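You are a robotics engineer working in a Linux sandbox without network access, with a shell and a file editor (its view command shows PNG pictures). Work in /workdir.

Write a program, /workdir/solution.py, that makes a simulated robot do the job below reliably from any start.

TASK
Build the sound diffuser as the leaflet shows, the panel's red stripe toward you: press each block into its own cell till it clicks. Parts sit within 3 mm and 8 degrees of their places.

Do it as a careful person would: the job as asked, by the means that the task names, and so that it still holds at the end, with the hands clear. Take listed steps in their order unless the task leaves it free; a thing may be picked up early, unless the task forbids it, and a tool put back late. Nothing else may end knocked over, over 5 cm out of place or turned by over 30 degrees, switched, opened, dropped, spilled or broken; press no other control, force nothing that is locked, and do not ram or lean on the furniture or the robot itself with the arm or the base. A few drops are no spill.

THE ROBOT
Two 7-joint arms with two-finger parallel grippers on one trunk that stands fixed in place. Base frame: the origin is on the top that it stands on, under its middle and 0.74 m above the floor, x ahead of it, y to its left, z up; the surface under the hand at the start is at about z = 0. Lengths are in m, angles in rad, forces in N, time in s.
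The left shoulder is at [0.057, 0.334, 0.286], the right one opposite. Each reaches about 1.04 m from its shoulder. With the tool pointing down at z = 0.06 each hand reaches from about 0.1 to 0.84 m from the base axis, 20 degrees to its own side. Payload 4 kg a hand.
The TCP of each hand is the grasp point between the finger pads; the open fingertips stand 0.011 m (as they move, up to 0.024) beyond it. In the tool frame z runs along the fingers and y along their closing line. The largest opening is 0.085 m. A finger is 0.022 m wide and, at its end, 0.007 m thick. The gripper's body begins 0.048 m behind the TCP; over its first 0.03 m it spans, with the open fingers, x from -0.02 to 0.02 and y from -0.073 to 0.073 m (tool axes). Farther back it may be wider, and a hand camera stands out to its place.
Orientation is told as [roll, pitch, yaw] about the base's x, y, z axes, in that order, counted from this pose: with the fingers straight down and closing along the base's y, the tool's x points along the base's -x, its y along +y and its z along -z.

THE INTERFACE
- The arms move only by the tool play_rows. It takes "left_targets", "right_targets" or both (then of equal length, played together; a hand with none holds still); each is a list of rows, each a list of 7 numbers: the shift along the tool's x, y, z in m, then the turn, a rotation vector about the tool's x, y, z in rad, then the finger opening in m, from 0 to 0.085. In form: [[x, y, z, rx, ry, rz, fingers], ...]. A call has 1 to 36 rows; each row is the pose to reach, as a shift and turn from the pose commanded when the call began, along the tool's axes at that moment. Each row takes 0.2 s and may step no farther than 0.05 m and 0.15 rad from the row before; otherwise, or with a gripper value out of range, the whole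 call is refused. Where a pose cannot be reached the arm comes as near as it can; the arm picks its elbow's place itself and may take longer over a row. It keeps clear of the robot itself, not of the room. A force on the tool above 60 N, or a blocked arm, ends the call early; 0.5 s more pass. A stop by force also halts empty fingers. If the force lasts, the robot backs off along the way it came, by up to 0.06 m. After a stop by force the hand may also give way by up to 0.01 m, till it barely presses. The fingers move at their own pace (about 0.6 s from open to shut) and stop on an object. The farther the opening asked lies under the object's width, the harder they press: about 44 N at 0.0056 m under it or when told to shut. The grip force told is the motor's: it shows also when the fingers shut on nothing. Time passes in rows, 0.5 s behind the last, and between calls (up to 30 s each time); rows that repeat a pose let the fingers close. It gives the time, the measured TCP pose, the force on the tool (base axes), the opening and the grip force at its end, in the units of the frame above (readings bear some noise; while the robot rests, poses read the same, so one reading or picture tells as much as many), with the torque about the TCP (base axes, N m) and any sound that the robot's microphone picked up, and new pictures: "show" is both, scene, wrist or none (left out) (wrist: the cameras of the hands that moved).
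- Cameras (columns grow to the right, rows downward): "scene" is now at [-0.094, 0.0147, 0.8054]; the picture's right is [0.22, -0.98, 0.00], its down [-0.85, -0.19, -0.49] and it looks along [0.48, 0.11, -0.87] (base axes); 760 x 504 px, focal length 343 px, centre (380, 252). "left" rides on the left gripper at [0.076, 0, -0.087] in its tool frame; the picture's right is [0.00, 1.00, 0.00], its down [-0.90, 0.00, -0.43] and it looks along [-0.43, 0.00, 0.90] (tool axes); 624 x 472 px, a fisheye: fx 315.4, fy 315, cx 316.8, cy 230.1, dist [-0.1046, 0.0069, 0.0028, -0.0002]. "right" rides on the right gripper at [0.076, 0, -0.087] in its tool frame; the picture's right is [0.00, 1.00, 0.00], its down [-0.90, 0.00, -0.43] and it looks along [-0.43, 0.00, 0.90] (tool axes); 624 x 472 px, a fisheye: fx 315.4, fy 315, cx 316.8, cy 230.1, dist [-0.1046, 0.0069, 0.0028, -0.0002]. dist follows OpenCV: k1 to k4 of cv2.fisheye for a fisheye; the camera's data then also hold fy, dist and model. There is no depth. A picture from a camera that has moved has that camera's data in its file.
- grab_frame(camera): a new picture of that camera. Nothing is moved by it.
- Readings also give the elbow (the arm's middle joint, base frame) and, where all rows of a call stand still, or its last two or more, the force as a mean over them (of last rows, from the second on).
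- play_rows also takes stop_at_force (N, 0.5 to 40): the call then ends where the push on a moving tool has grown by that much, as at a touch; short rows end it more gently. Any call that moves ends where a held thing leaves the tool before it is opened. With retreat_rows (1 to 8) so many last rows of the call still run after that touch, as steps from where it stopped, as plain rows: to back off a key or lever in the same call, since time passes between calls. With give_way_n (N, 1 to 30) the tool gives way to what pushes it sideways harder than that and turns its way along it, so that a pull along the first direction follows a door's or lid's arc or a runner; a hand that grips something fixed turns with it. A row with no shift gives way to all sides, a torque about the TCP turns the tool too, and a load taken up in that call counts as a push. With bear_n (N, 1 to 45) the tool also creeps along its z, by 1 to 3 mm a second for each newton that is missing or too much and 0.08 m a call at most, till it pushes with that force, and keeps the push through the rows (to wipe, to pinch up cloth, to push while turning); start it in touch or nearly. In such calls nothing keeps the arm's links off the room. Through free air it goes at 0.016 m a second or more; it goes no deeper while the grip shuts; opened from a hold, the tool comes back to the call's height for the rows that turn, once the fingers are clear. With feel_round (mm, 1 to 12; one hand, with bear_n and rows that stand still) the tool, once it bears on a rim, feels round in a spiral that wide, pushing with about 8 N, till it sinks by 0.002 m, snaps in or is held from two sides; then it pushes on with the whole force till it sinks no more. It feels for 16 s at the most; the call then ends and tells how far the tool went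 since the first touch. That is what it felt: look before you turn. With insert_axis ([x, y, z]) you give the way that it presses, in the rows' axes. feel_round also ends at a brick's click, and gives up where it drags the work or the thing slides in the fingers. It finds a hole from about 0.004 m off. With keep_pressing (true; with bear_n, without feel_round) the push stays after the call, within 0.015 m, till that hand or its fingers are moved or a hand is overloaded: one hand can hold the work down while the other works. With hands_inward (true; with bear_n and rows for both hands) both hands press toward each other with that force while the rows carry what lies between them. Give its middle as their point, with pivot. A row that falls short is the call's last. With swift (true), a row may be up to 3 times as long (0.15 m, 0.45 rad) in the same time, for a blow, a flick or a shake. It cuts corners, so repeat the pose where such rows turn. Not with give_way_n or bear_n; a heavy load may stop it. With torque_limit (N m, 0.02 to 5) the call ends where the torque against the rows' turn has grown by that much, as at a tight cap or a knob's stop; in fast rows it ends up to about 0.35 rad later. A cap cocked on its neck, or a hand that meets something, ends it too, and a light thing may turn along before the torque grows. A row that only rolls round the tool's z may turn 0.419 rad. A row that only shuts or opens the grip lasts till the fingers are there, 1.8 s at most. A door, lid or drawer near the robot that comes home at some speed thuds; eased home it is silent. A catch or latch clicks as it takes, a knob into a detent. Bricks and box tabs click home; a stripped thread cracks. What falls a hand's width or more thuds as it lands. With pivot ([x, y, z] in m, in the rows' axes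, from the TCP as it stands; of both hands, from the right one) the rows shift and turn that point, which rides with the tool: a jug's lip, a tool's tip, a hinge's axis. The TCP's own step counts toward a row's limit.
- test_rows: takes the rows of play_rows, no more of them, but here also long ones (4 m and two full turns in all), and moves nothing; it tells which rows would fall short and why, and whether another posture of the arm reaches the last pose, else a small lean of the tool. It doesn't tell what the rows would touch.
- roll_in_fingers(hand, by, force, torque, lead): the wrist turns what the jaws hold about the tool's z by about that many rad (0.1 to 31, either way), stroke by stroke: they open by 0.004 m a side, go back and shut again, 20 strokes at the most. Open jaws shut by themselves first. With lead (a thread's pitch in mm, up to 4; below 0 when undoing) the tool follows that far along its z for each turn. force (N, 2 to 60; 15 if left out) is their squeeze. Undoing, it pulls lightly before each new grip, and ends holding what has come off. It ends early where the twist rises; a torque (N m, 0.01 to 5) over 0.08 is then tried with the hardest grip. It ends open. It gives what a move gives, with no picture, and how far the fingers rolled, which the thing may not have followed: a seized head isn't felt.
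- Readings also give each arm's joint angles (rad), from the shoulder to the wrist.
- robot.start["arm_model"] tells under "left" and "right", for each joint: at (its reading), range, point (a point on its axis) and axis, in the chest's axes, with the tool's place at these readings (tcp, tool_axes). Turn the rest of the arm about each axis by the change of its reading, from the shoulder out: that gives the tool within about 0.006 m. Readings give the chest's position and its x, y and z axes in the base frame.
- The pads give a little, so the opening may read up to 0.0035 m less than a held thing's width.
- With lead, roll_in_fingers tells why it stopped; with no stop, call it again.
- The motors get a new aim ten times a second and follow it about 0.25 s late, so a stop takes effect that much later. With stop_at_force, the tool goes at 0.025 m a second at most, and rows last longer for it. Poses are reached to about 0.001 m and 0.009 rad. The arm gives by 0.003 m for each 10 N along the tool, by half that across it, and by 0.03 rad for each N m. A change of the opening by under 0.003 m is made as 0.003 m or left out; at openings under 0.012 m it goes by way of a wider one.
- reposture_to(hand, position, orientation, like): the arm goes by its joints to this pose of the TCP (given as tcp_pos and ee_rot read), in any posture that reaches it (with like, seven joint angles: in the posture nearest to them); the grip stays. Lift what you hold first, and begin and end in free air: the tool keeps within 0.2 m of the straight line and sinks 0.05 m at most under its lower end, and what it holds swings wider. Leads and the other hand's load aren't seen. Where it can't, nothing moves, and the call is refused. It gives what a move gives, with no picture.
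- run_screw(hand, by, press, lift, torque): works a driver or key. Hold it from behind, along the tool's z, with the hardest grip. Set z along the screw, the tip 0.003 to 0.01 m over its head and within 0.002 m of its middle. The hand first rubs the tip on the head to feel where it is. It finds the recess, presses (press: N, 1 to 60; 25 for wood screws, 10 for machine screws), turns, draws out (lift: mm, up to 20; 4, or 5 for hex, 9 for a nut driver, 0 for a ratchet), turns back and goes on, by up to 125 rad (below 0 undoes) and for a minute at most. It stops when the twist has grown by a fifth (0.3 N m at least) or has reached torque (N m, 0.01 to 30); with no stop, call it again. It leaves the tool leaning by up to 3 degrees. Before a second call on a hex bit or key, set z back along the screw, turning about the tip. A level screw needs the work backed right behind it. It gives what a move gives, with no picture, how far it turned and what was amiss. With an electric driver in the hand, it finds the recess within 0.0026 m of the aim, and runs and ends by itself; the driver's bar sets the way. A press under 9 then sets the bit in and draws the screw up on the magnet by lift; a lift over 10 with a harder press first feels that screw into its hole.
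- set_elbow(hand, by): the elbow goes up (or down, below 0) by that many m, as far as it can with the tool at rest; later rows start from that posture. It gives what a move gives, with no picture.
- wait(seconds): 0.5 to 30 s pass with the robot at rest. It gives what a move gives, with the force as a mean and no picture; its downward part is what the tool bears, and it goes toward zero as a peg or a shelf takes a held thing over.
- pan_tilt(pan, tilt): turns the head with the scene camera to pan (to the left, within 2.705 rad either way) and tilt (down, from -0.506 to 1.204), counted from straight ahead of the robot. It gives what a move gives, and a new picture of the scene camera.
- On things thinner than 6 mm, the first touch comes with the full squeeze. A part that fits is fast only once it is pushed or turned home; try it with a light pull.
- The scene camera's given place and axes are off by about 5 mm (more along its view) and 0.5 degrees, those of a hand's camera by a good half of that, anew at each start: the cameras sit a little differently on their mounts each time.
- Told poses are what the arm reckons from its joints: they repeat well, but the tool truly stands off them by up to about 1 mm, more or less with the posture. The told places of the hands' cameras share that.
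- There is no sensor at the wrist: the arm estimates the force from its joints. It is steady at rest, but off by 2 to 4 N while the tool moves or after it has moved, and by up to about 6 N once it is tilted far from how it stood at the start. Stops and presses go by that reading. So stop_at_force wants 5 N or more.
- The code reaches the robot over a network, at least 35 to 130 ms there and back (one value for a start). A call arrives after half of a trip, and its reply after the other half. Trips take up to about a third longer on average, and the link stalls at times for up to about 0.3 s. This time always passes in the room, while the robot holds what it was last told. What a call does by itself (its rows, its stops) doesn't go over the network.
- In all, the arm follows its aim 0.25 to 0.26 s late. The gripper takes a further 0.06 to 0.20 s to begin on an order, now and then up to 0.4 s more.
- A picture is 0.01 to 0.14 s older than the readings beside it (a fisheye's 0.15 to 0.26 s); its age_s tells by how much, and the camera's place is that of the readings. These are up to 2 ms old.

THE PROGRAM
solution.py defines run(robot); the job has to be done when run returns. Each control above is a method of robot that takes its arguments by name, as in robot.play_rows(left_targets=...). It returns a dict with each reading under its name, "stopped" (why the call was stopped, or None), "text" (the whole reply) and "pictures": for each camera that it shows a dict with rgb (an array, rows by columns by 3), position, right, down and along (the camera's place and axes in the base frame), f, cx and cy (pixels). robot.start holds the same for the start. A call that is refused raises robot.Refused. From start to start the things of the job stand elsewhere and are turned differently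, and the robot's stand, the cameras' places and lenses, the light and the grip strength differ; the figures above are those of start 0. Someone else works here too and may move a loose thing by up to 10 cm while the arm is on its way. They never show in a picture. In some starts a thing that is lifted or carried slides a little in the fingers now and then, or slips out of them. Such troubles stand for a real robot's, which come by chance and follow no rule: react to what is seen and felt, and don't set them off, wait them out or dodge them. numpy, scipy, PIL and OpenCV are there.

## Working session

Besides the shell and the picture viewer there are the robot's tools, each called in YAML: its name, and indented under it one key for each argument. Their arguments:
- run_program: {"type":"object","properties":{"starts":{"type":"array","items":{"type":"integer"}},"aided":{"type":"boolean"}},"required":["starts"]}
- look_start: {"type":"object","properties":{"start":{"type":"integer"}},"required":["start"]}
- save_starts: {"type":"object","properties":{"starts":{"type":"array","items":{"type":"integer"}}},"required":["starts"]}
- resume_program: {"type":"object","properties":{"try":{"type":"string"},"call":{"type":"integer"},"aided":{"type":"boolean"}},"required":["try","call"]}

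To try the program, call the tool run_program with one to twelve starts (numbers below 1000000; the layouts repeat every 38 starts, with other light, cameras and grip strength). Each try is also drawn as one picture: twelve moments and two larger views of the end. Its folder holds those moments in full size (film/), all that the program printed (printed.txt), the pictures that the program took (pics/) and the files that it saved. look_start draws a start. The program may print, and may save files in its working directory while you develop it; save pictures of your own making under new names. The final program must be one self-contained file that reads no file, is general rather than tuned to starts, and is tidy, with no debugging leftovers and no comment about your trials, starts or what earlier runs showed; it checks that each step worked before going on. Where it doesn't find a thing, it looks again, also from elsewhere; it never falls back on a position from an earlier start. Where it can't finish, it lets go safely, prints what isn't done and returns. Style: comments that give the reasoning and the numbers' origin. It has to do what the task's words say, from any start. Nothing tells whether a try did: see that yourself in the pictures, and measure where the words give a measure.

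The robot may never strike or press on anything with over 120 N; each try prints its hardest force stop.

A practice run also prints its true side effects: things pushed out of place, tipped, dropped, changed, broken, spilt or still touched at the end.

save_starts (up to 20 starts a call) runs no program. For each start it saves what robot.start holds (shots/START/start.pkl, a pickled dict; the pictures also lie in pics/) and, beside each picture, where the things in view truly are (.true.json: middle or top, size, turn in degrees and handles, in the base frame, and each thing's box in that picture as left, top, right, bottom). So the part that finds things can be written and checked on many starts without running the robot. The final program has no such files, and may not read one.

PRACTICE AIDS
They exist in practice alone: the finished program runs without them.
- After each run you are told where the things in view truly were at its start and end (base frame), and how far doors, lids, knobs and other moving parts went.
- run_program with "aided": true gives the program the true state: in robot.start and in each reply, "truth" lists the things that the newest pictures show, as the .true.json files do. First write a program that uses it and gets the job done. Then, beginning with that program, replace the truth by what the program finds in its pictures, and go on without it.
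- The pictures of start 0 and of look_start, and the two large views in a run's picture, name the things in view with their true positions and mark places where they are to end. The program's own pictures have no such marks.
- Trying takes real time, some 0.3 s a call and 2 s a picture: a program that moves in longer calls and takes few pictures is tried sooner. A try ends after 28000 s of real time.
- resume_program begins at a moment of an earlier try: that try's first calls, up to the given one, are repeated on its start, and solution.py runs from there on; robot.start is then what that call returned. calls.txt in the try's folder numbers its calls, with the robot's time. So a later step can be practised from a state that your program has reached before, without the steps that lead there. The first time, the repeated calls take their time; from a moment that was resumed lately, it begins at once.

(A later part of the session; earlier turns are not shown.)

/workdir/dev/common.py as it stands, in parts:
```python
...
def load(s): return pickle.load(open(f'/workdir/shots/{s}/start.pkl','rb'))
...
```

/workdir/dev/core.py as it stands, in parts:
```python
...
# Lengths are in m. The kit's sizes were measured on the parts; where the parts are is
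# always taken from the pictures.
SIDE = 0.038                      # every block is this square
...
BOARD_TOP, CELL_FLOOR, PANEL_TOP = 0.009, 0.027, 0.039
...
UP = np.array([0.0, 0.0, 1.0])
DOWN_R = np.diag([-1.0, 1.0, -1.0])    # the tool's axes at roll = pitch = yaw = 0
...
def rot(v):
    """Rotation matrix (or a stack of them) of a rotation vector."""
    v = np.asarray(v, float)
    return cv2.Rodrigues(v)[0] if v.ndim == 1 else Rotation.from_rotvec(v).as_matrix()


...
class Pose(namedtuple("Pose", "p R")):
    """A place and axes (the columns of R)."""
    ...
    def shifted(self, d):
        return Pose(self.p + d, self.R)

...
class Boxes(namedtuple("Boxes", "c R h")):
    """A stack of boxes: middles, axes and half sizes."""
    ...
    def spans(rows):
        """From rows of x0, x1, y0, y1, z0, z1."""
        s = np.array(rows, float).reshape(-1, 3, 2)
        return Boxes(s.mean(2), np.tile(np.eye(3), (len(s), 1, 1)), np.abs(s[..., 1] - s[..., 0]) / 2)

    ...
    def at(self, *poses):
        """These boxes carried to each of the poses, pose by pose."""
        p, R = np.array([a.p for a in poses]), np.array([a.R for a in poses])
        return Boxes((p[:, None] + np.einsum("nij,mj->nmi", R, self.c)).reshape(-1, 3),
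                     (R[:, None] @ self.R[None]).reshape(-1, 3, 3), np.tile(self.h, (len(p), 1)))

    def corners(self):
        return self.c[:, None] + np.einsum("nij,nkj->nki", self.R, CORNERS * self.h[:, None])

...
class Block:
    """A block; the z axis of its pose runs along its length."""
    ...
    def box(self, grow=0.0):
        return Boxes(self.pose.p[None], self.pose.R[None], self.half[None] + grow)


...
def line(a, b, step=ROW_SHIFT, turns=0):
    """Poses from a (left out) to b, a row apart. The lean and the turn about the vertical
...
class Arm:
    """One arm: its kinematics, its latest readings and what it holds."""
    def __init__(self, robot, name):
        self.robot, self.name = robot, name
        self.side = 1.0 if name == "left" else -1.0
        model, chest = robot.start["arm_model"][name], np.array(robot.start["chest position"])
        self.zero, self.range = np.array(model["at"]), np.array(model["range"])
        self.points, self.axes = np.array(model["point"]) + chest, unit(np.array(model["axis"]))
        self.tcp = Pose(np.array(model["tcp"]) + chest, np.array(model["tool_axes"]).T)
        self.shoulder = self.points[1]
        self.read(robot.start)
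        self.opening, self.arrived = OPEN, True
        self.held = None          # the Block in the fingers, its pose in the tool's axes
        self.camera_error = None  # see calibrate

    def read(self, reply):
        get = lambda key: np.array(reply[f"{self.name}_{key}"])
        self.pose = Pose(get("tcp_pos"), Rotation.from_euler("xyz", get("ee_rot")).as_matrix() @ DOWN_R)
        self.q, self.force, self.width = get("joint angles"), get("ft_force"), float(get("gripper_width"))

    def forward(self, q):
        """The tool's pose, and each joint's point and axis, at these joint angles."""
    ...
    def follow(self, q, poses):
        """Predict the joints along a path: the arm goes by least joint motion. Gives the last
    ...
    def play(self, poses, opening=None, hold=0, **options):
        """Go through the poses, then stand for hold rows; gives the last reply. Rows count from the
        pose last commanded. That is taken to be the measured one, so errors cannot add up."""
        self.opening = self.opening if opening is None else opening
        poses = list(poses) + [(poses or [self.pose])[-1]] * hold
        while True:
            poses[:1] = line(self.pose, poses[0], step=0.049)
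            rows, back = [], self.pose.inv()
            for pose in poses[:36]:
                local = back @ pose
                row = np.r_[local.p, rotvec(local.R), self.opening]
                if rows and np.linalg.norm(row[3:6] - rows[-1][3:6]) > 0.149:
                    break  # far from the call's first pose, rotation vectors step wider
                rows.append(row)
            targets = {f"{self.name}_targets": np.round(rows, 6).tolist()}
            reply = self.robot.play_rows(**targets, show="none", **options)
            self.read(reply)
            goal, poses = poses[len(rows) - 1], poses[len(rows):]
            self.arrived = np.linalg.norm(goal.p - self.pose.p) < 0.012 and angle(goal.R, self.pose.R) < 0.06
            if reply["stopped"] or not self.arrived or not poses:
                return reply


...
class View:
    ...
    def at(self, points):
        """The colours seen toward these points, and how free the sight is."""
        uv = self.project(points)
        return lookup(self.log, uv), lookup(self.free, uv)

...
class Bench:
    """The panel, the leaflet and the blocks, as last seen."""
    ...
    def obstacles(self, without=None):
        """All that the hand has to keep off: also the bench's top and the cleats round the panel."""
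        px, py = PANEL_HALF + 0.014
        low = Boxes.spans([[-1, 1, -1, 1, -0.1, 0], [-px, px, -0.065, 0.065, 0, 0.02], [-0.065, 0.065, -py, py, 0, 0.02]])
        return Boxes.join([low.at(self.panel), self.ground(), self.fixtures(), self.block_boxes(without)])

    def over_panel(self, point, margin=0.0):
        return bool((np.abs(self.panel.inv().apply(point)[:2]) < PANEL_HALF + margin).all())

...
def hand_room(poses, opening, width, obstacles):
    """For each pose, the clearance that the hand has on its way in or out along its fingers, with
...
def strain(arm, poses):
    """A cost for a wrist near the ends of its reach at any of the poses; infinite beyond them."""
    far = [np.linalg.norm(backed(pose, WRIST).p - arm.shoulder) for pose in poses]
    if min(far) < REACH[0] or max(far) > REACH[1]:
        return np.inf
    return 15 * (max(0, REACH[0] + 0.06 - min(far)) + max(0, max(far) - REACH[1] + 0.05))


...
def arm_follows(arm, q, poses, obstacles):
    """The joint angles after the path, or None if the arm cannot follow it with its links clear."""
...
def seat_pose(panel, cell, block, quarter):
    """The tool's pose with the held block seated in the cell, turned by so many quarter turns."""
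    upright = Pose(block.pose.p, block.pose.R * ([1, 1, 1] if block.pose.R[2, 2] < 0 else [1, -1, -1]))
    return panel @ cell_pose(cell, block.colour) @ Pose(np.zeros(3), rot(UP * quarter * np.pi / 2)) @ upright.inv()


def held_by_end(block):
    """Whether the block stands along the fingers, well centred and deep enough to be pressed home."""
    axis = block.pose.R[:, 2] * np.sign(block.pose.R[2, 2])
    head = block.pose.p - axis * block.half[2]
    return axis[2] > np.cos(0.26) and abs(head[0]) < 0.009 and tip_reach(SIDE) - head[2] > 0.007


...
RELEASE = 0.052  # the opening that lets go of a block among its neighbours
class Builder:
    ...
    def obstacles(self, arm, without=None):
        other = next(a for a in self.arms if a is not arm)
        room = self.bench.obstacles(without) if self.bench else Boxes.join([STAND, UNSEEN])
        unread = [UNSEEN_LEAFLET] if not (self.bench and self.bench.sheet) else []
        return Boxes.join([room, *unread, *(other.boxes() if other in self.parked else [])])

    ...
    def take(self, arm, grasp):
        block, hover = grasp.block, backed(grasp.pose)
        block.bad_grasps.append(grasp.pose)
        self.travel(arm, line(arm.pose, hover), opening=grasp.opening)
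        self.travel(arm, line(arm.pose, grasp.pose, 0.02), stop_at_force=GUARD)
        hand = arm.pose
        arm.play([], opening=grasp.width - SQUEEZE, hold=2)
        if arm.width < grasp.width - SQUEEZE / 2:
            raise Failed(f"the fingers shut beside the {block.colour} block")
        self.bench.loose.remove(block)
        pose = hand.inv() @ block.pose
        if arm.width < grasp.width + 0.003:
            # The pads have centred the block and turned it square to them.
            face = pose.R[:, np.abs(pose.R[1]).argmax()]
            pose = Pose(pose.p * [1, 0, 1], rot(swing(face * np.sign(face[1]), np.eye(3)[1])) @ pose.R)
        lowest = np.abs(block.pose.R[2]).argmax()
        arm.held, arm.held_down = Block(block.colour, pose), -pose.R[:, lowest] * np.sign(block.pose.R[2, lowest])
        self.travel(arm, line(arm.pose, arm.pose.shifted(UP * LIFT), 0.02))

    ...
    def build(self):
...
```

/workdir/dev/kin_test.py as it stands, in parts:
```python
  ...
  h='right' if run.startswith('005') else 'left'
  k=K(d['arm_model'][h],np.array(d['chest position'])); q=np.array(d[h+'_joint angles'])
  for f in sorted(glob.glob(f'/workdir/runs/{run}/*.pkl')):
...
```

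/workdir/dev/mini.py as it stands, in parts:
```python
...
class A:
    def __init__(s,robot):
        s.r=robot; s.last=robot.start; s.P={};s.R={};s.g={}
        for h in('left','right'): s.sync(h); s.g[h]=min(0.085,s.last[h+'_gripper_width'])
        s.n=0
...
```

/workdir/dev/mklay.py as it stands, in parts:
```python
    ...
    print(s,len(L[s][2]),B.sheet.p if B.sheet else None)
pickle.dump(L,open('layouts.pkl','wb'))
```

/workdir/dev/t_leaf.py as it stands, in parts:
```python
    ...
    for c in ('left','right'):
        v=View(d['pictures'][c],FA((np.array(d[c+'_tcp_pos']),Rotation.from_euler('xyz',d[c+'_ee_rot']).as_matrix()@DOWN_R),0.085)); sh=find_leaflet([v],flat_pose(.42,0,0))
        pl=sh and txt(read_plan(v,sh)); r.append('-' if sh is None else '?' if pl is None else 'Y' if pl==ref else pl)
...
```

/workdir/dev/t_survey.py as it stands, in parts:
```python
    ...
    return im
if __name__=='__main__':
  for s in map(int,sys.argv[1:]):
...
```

```bash
cd /workdir/dev; cat > t_fake.py <<'EOF'
"""kinematic dry run of the planner: true layout known, no vision"""
import sys,time,pickle,common,core
from core import *
np.set_printoptions(precision=3,suppress=True,linewidth=150)
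L=pickle.load(open('layouts.pkl','rb'))
PLAN={(r,c):dict(w='white',y='yellow',t='teal',b='brown')[ch] for r,row in enumerate('ybwt_/bw_yt/wtybw/t_bwy'.split('/')) for c,ch in enumerate(row) if ch!='_'}
class Fake:
    class Refused(Exception): pass
    def __init__(s,start):
        s.start=start; s.r={k:v for k,v in start.items() if k not in('pictures','arm_model')}; s.k={n:Arm(s,n) for n in('left','right')}; s.t=0; s.calls=0; s.B=None; s.w={}
    def play_rows(s,show=None,**kw):
        n='left' if 'left_targets' in kw else 'right'; rows=np.array(kw[n+'_targets']); a=s.k[n]
        d=np.diff(np.vstack([np.zeros(7),rows]),axis=0)
        assert len(rows)<=36 and np.linalg.norm(d[:,:3],axis=1).max()<=.05 and np.linalg.norm(d[:,3:6],axis=1).max()<=.15,(d,)
        base=a.pose; poses=[base@Pose(r[:3],rot(r[3:6])) for r in rows]
        r=dict(s.r); r['stopped']=None
        st=kw.get('stop_at_force'); arm=next(x for x in s.B.arms if x.name==n)
        if st and arm.held:
            fl=CELL_FLOOR if s.B.bench.over_panel(poses[-1].p) and held_by_end(arm.held) else None
            if fl:
                k=[i for i,p in enumerate(poses) if arm.held.box().at(p).corners()[...,2].min()>fl-.001]
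                poses=[poses[i] for i in k] or [base]; r['stopped']='touch'
                if st>20: r['heard']='snap'
        q=a.q
        for p in poses:
            save=a.range.copy(); a.range=save+[-.1,.1]; res=a.follow(q,[p]); a.range=save
            if res is None: print('   !! falls short',n,p.p); break
            q=res[0]; a.pose=p
        a.q=q
        r[n+'_tcp_pos']=a.pose.p; r[n+'_ee_rot']=Rotation.from_matrix(a.pose.R@DOWN_R).as_euler('xyz'); r[n+'_joint angles']=q
        r[n+'_gripper_width']=max(rows[-1][6],s.w.get(n,0)) if rows[-1][6]<s.w.get(n,0) else rows[-1][6]
        s.t+=.6+(np.linalg.norm(d[:,:3],axis=1).clip(.005,9).sum()/.025 if st else .2*len(rows)); s.calls+=1
        s.r={k:v for k,v in r.items() if k!='heard'}; return r
    def pan_tilt(s,**k): pass
VERB='-v' in sys.argv
class B(Builder):
    def picture(s,arm): s.np=getattr(s,'np',0)+1; return None
    def find_panel(s): return Pose(*s.L[0])
    def read_leaflet(s,views):
        s.bench.sheet=Pose(*s.L[1]); s.plan=PLAN
        if s.surveys==1: s.bench.loose=[Block(c,Pose(*p)) for c,p in s.L[2]]
        print('  survey',len(views),'t %.0f'%s.robot.t)
    def check_load(s,arm): s.picture(arm); return type('V',(),dict(arms=Boxes.spans([])))
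    def take(s,arm,g):
        s.robot.w[arm.name]=g.width
        if VERB: print('  take',arm.name,g.block.colour,g.block.pose.p,'cost %.1f'%g.cost,'z',g.pose.R[:,2],'t %.0f cpu %.0f'%(s.robot.t,time.process_time()-s.t0))
        s.nt=getattr(s,'nt',0)+1
        super().take(arm,g)
    def let_go(s,arm,*a): s.robot.w[arm.name]=0; super().let_go(arm,*a)
    def park(s,arm):
        if arm not in s.parked: s.npark=getattr(s,'npark',0)+1
        super().park(arm)
Bench.update=lambda s,v:None
core.fit_panel=lambda v,p,*a:p
core.calibrate=lambda v,p,*a:(np.zeros(6),p,0.1)
if __name__=='__main__':
  for a in sys.argv[1:]:
    if a=='-v': continue
    s,st=(int(x) for x in (a+':'+a).split(':')[:2])
    R=Fake(common.load(st)); b=B(R); R.B=b; b.L=L[s]; b.t0=time.process_time()
    try: b.build()
    except Failed as e: print('STOP',e)
    print(a,'seated',len(b.bench.seated) if b.bench else 0,'takes',getattr(b,'nt',0),'parks',getattr(b,'npark',0),'pics',getattr(b,'np',0),'calls',R.calls,'t %.0f cpu %.0f'%(R.t,time.process_time()-b.t0),flush=True)
EOF
timeout 500 python t_fake.py -v 3 2>&1 | head -70
```

```text
  survey 7 t 60
  take right white [0.576 0.004 0.024] cost 0.0 z [ 0. -0. -1.] t 61 cpu 0
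Trying again: the block did not click
  take right white [ 0.44  -0.26   0.015] cost 0.0 z [ 0. -0. -1.] t 87 cpu 1
Trying again: the block did not click
  take right white [ 0.42  -0.26   0.015] cost 0.0 z [ 0. -0. -1.] t 113 cpu 1
Trying again: the block did not click
  take right white [ 0.42  -0.26   0.015] cost 0.0 z [ 0. -0. -1.] t 139 cpu 1
Trying again: the block did not click
  take right white [ 0.42  -0.26   0.015] cost 0.0 z [ 0. -0. -1.] t 165 cpu 1
Trying again: the block did not click
  take right white [ 0.42  -0.26   0.015] cost 0.0 z [ 0. -0. -1.] t 191 cpu 1
Trying again: the block did not click
  take right white [ 0.42  -0.26   0.015] cost 0.0 z [ 0. -0. -1.] t 217 cpu 2
Trying again: the block did not click
  take right white [ 0.42  -0.26   0.015] cost 0.0 z [ 0. -0. -1.] t 243 cpu 2
Trying again: the block did not click
  take right white [ 0.42  -0.26   0.015] cost 0.0 z [ 0. -0. -1.] t 269 cpu 2
Trying again: the block did not click
  take right white [ 0.42  -0.26   0.015] cost 0.0 z [ 0. -0. -1.] t 295 cpu 2
Trying again: the block did not click
  take right white [ 0.42  -0.26   0.015] cost 0.0 z [ 0. -0. -1.] t 321 cpu 2
Trying again: the block did not click
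  take right white [ 0.42  -0.26   0.015] cost 0.0 z [ 0. -0. -1.] t 347 cpu 3
Trying again: the block did not click
  take right white [ 0.42  -0.26   0.015] cost 0.0 z [ 0. -0. -1.] t 373 cpu 3
Trying again: the block did not click
  take right white [ 0.42  -0.26   0.015] cost 0.0 z [ 0. -0. -1.] t 399 cpu 3
Trying again: the block did not click
  take right white [ 0.42  -0.26   0.015] cost 0.0 z [ 0. -0. -1.] t 425 cpu 3
Trying again: the block did not click
  take right white [ 0.42  -0.26   0.015] cost 0.0 z [ 0. -0. -1.] t 451 cpu 4
Trying again: the block did not click
  take right white [ 0.42  -0.26   0.015] cost 0.0 z [ 0. -0. -1.] t 477 cpu 4
Trying again: the block did not click
  take right white [ 0.42  -0.26   0.015] cost 0.0 z [ 0. -0. -1.] t 503 cpu 4
Trying again: the block did not click
  take right white [ 0.42  -0.26   0.015] cost 0.0 z [ 0. -0. -1.] t 529 cpu 4
Trying again: the block did not click
  take right white [ 0.42  -0.26   0.015] cost 0.0 z [ 0. -0. -1.] t 555 cpu 4
Trying again: the block did not click
  take right white [ 0.42  -0.26   0.015] cost 0.0 z [ 0. -0. -1.] t 581 cpu 5
Trying again: the block did not click
  take right white [ 0.42  -0.26   0.015] cost 0.0 z [ 0. -0. -1.] t 607 cpu 5
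Trying again: the block did not click
  take right white [ 0.42  -0.26   0.015] cost 0.0 z [ 0. -0. -1.] t 633 cpu 5
Trying again: the block did not click
  take right white [ 0.42  -0.26   0.015] cost 0.0 z [ 0. -0. -1.] t 659 cpu 5
Trying again: the block did not click
  take right white [ 0.42  -0.26   0.015] cost 0.0 z [ 0. -0. -1.] t 685 cpu 6
Trying again: the block did not click
  take right white [ 0.42  -0.26   0.015] cost 0.0 z [ 0. -0. -1.] t 711 cpu 6
Trying again: the block did not click
  take right white [ 0.42  -0.26   0.015] cost 0.0 z [ 0. -0. -1.] t 737 cpu 6
Trying again: the block did not click
  take right white [ 0.42  -0.26   0.015] cost 0.0 z [ 0. -0. -1.] t 764 cpu 6
Trying again: the block did not click
  take right white [ 0.42  -0.26   0.015] cost 0.0 z [ 0. -0. -1.] t 790 cpu 6
Trying again: the block did not click
  take right white [ 0.42  -0.26   0.015] cost 0.0 z [ 0. -0. -1.] t 816 cpu 7
Trying again: the block did not click
  take right white [ 0.42  -0.26   0.015] cost 0.0 z [ 0. -0. -1.] t 842 cpu 7
Trying again: the block did not click
  take right white [ 0.42  -0.26   0.015] cost 0.0 z [ 0. -0. -1.] t 868 cpu 7
Trying again: the block did not click
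  take right white [ 0.42  -0.26   0.015] cost 0.0 z [ 0. -0. -1.] t 894 cpu 7
Trying again: the block did not click
  take right white [ 0.42  -0.26   0.015] cost 0.0 z [ 0. -0. -1.] t 920 cpu 7
Trying again: the block did not click
  take right white [ 0.42  -0.26   0.015] cost 0.0 z [ 0. -0. -1.] t 946 cpu 8
```

```bash
cd /workdir/dev; python - <<'EOF'
import re
s=open('t_fake.py').read()
s=s.replace("""                k=[i for i,p in enumerate(poses) if arm.held.box().at(p).corners()[...,2].min()>fl-.001]
                poses=[poses[i] for i in k] or [base]; r['stopped']='touch'
""","""                poses=[p.shifted(UP*max(0,fl-arm.held.box().at(p).corners()[...,2].min())) for p in poses]; r['stopped']='touch'
""")
open('t_fake.py','w').write(s)
EOF
timeout 500 python t_fake.py -v 3 2>&1 | uniq -c | cut -c5-130 | head -50; df -h /workdir | tail -1; cat /workdir/runs/007_start0/pics/*003*.json | head -c 900; ls /workdir/runs/007_start0/pics | head -8
```

```text
  1   survey 7 t 60
  1   take right white [0.576 0.004 0.024] cost 0.0 z [ 0. -0. -1.] t 61 cpu 0
  1   take right white [0.261 0.189 0.015] cost 0.0 z [-0.  0. -1.] t 81 cpu 1
  1   take left white [0.594 0.281 0.015] cost 0.0 z [-0. -0. -1.] t 106 cpu 1
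  1   take left white [0.156 0.061 0.024] cost 2.9 z [ 0.  0. -1.] t 128 cpu 1
  1   take left white [0.157 0.007 0.024] cost 1.2 z [ 0. -0. -1.] t 150 cpu 1
  1   take left yellow [0.779 0.166 0.019] cost 4.4 z [ 0.306 -0.395 -0.866] t 173 cpu 1
  1   take left yellow [0.52  0.32  0.028] cost 0.0 z [ 0. -0. -1.] t 194 cpu 1
  1   take right yellow [0.228 0.05  0.028] cost 4.4 z [ 0.171 -0.47  -0.866] t 221 cpu 1
  1   take right yellow [0.12  0.08  0.037] cost 0.0 z [ 0. -0. -1.] t 243 cpu 2
  1   take right yellow [0.186 0.164 0.023] cost 6.0 z [ 0.195 -0.175 -0.965] t 266 cpu 2
  1   take right yellow [0.28  0.18  0.019] cost 4.4 z [ 0.325  0.38  -0.866] t 286 cpu 2
  1   take right yellow [0.2   0.24  0.028] cost 0.0 z [ 0. -0. -1.] t 307 cpu 2
  1   take right yellow [0.674 0.052 0.028] cost 6.7 z [ 0.452 -0.214 -0.866] t 331 cpu 2
  1   take left yellow [0.36  0.18  0.019] cost 4.4 z [-0.214 -0.452 -0.866] t 354 cpu 2
  1   take left yellow [0.48  0.32  0.027] cost 0.0 z [-0.  0. -1.] t 375 cpu 3
  1 Trying again: no way for the left arm
  1   take left yellow [0.44  0.2   0.027] cost 0.0 z [-0. -0. -1.] t 393 cpu 4
  1 Trying again: no way for the left arm
  1   take left yellow [0.42  0.2   0.027] cost 0.0 z [-0. -0. -1.] t 411 cpu 4
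  1 Trying again: no way for the left arm
  1   take left yellow [0.42  0.2   0.027] cost 0.0 z [-0. -0. -1.] t 428 cpu 5
  1 Trying again: no way for the left arm
  1   take left yellow [0.42  0.2   0.028] cost 0.0 z [-0. -0. -1.] t 446 cpu 5
  1 Trying again: no way for the left arm
  1   take left yellow [0.42  0.2   0.028] cost 0.0 z [-0. -0. -1.] t 464 cpu 5
  1 Trying again: no way for the left arm
  1   take left yellow [0.42  0.2   0.028] cost 0.0 z [-0. -0. -1.] t 482 cpu 6
  1 Trying again: no way for the left arm
  1   take left yellow [0.42  0.2   0.028] cost 0.0 z [-0. -0. -1.] t 500 cpu 6
  1 Trying again: no way for the left arm
  1   take left yellow [0.42  0.2   0.028] cost 0.0 z [-0. -0. -1.] t 517 cpu 7
  1 Trying again: no way for the left arm
  1   take left yellow [0.42  0.2   0.028] cost 0.0 z [-0. -0. -1.] t 535 cpu 7
  1 Trying again: no way for the left arm
  1   take left yellow [0.42  0.2   0.028] cost 0.0 z [-0. -0. -1.] t 553 cpu 7
  1 Trying again: no way for the left arm
  1   take left yellow [0.42  0.2   0.028] cost 0.0 z [-0. -0. -1.] t 571 cpu 8
  1 Trying again: no way for the left arm
  1   take left yellow [0.42  0.2   0.028] cost 0.0 z [-0. -0. -1.] t 589 cpu 8
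  1 Trying again: no way for the left arm
  1   take left yellow [0.42  0.2   0.028] cost 0.0 z [-0. -0. -1.] t 606 cpu 9
  1 Trying again: no way for the left arm
  1   take left yellow [0.42  0.2   0.028] cost 0.0 z [-0. -0. -1.] t 624 cpu 9
  1 Trying again: no way for the left arm
  1   take left yellow [0.42  0.2   0.028] cost 0.0 z [-0. -0. -1.] t 642 cpu 9
  1 Trying again: no way for the left arm
  1   take left yellow [0.42  0.2   0.028] cost 0.0 z [-0. -0. -1.] t 660 cpu 10
  1 Trying again: no way for the left arm
  1   take left yellow [0.42  0.2   0.028] cost 0.0 z [-0. -0. -1.] t 678 cpu 10
/dev/vda        252G  1.8G   80G   3% /
000_left.json
000_left.png
000_right.json
000_right.png
000_scene.json
000_scene.png
004_left.json
004_left.pngcat: '/workdir/runs/007_start0/pics/*003*.json': No such file or directory
```

```bash
cd /workdir/dev; cat > t_dbg.py <<'EOF'
from t_fake import *
class Stop(Exception): pass
class B2(B):
    def recover(s): raise Stop()
s=int(sys.argv[1]); R=Fake(common.load(s)); b=B2(R); R.B=b; b.L=L[s]; b.t0=0
try: b.build()
except Stop: pass
arm=[a for a in b.arms if a not in b.parked][0]; print(arm.q,arm.forward(arm.q)[1][3],b.bench.seated)
cells=[c for c,k in b.plan.items() if k==arm.held.colour and c not in b.bench.seated]
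for c in cells:
  for q in range(4):
    p=seat_pose(b.bench.panel,c,arm.held,q); print(c,q,p.p,hand_room([p],RELEASE,SIDE,b.obstacles(arm)),strain(arm,[p]))
    for turns in(0,1):
        path=line(arm.pose,p.shifted(UP*.07),turns=turns)+[p]; qq=arm.q
        for i,x in enumerate(path):
            r=arm.follow(qq,[x])
            if r is None: print('   fails at',i,len(path),qq); break
            qq=r[0]
        else: print('   ok',qq,arm_follows(arm,arm.q,path,b.obstacles(arm)))
EOF
python t_dbg.py 3
```

```text
  survey 7 t 60
Trying again: no way for the left arm
[ 2.335 -1.045  1.654  1.895  1.086  1.34  -0.041] [0.319 0.582 0.503] {(2, 0): 'white', (3, 3): 'white', (1, 1): 'white', (2, 4): 'white', (0, 2): 'white', (3, 4): 'yellow', (1, 3): 'yellow', (2, 2): 'yellow'}
(0, 0) 0 [ 0.504 -0.07   0.084] [0.012] 0
   fails at 4 10 [ 2.799 -0.967  1.811  1.715  0.982  1.291 -0.676]
   fails at 20 39 [ 2.886 -1.319  1.39   1.657  1.302  1.724  2.319]
(0, 0) 1 [ 0.504 -0.07   0.084] [0.012] 0
   fails at 9 20 [ 2.867 -0.868  1.97   1.694  0.861  1.187 -1.364]
   fails at 15 28 [ 2.903 -1.257  1.471  1.635  1.251  1.646  1.623]
(0, 0) 2 [ 0.504 -0.07   0.084] [0.012] 0
   fails at 9 17 [ 2.902 -1.173  1.576  1.632  1.174  1.542  0.803]
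   fails at 13 31 [ 2.869 -0.788  2.09   1.72   0.762  1.101 -1.839]
(0, 0) 3 [ 0.504 -0.07   0.084] [0.012] 0
   fails at 5 10 [ 2.897 -1.072  1.706  1.636  1.076  1.421 -0.018]
   fails at 16 42 [ 2.868 -0.729  2.186  1.745  0.684  1.038 -2.181]
```

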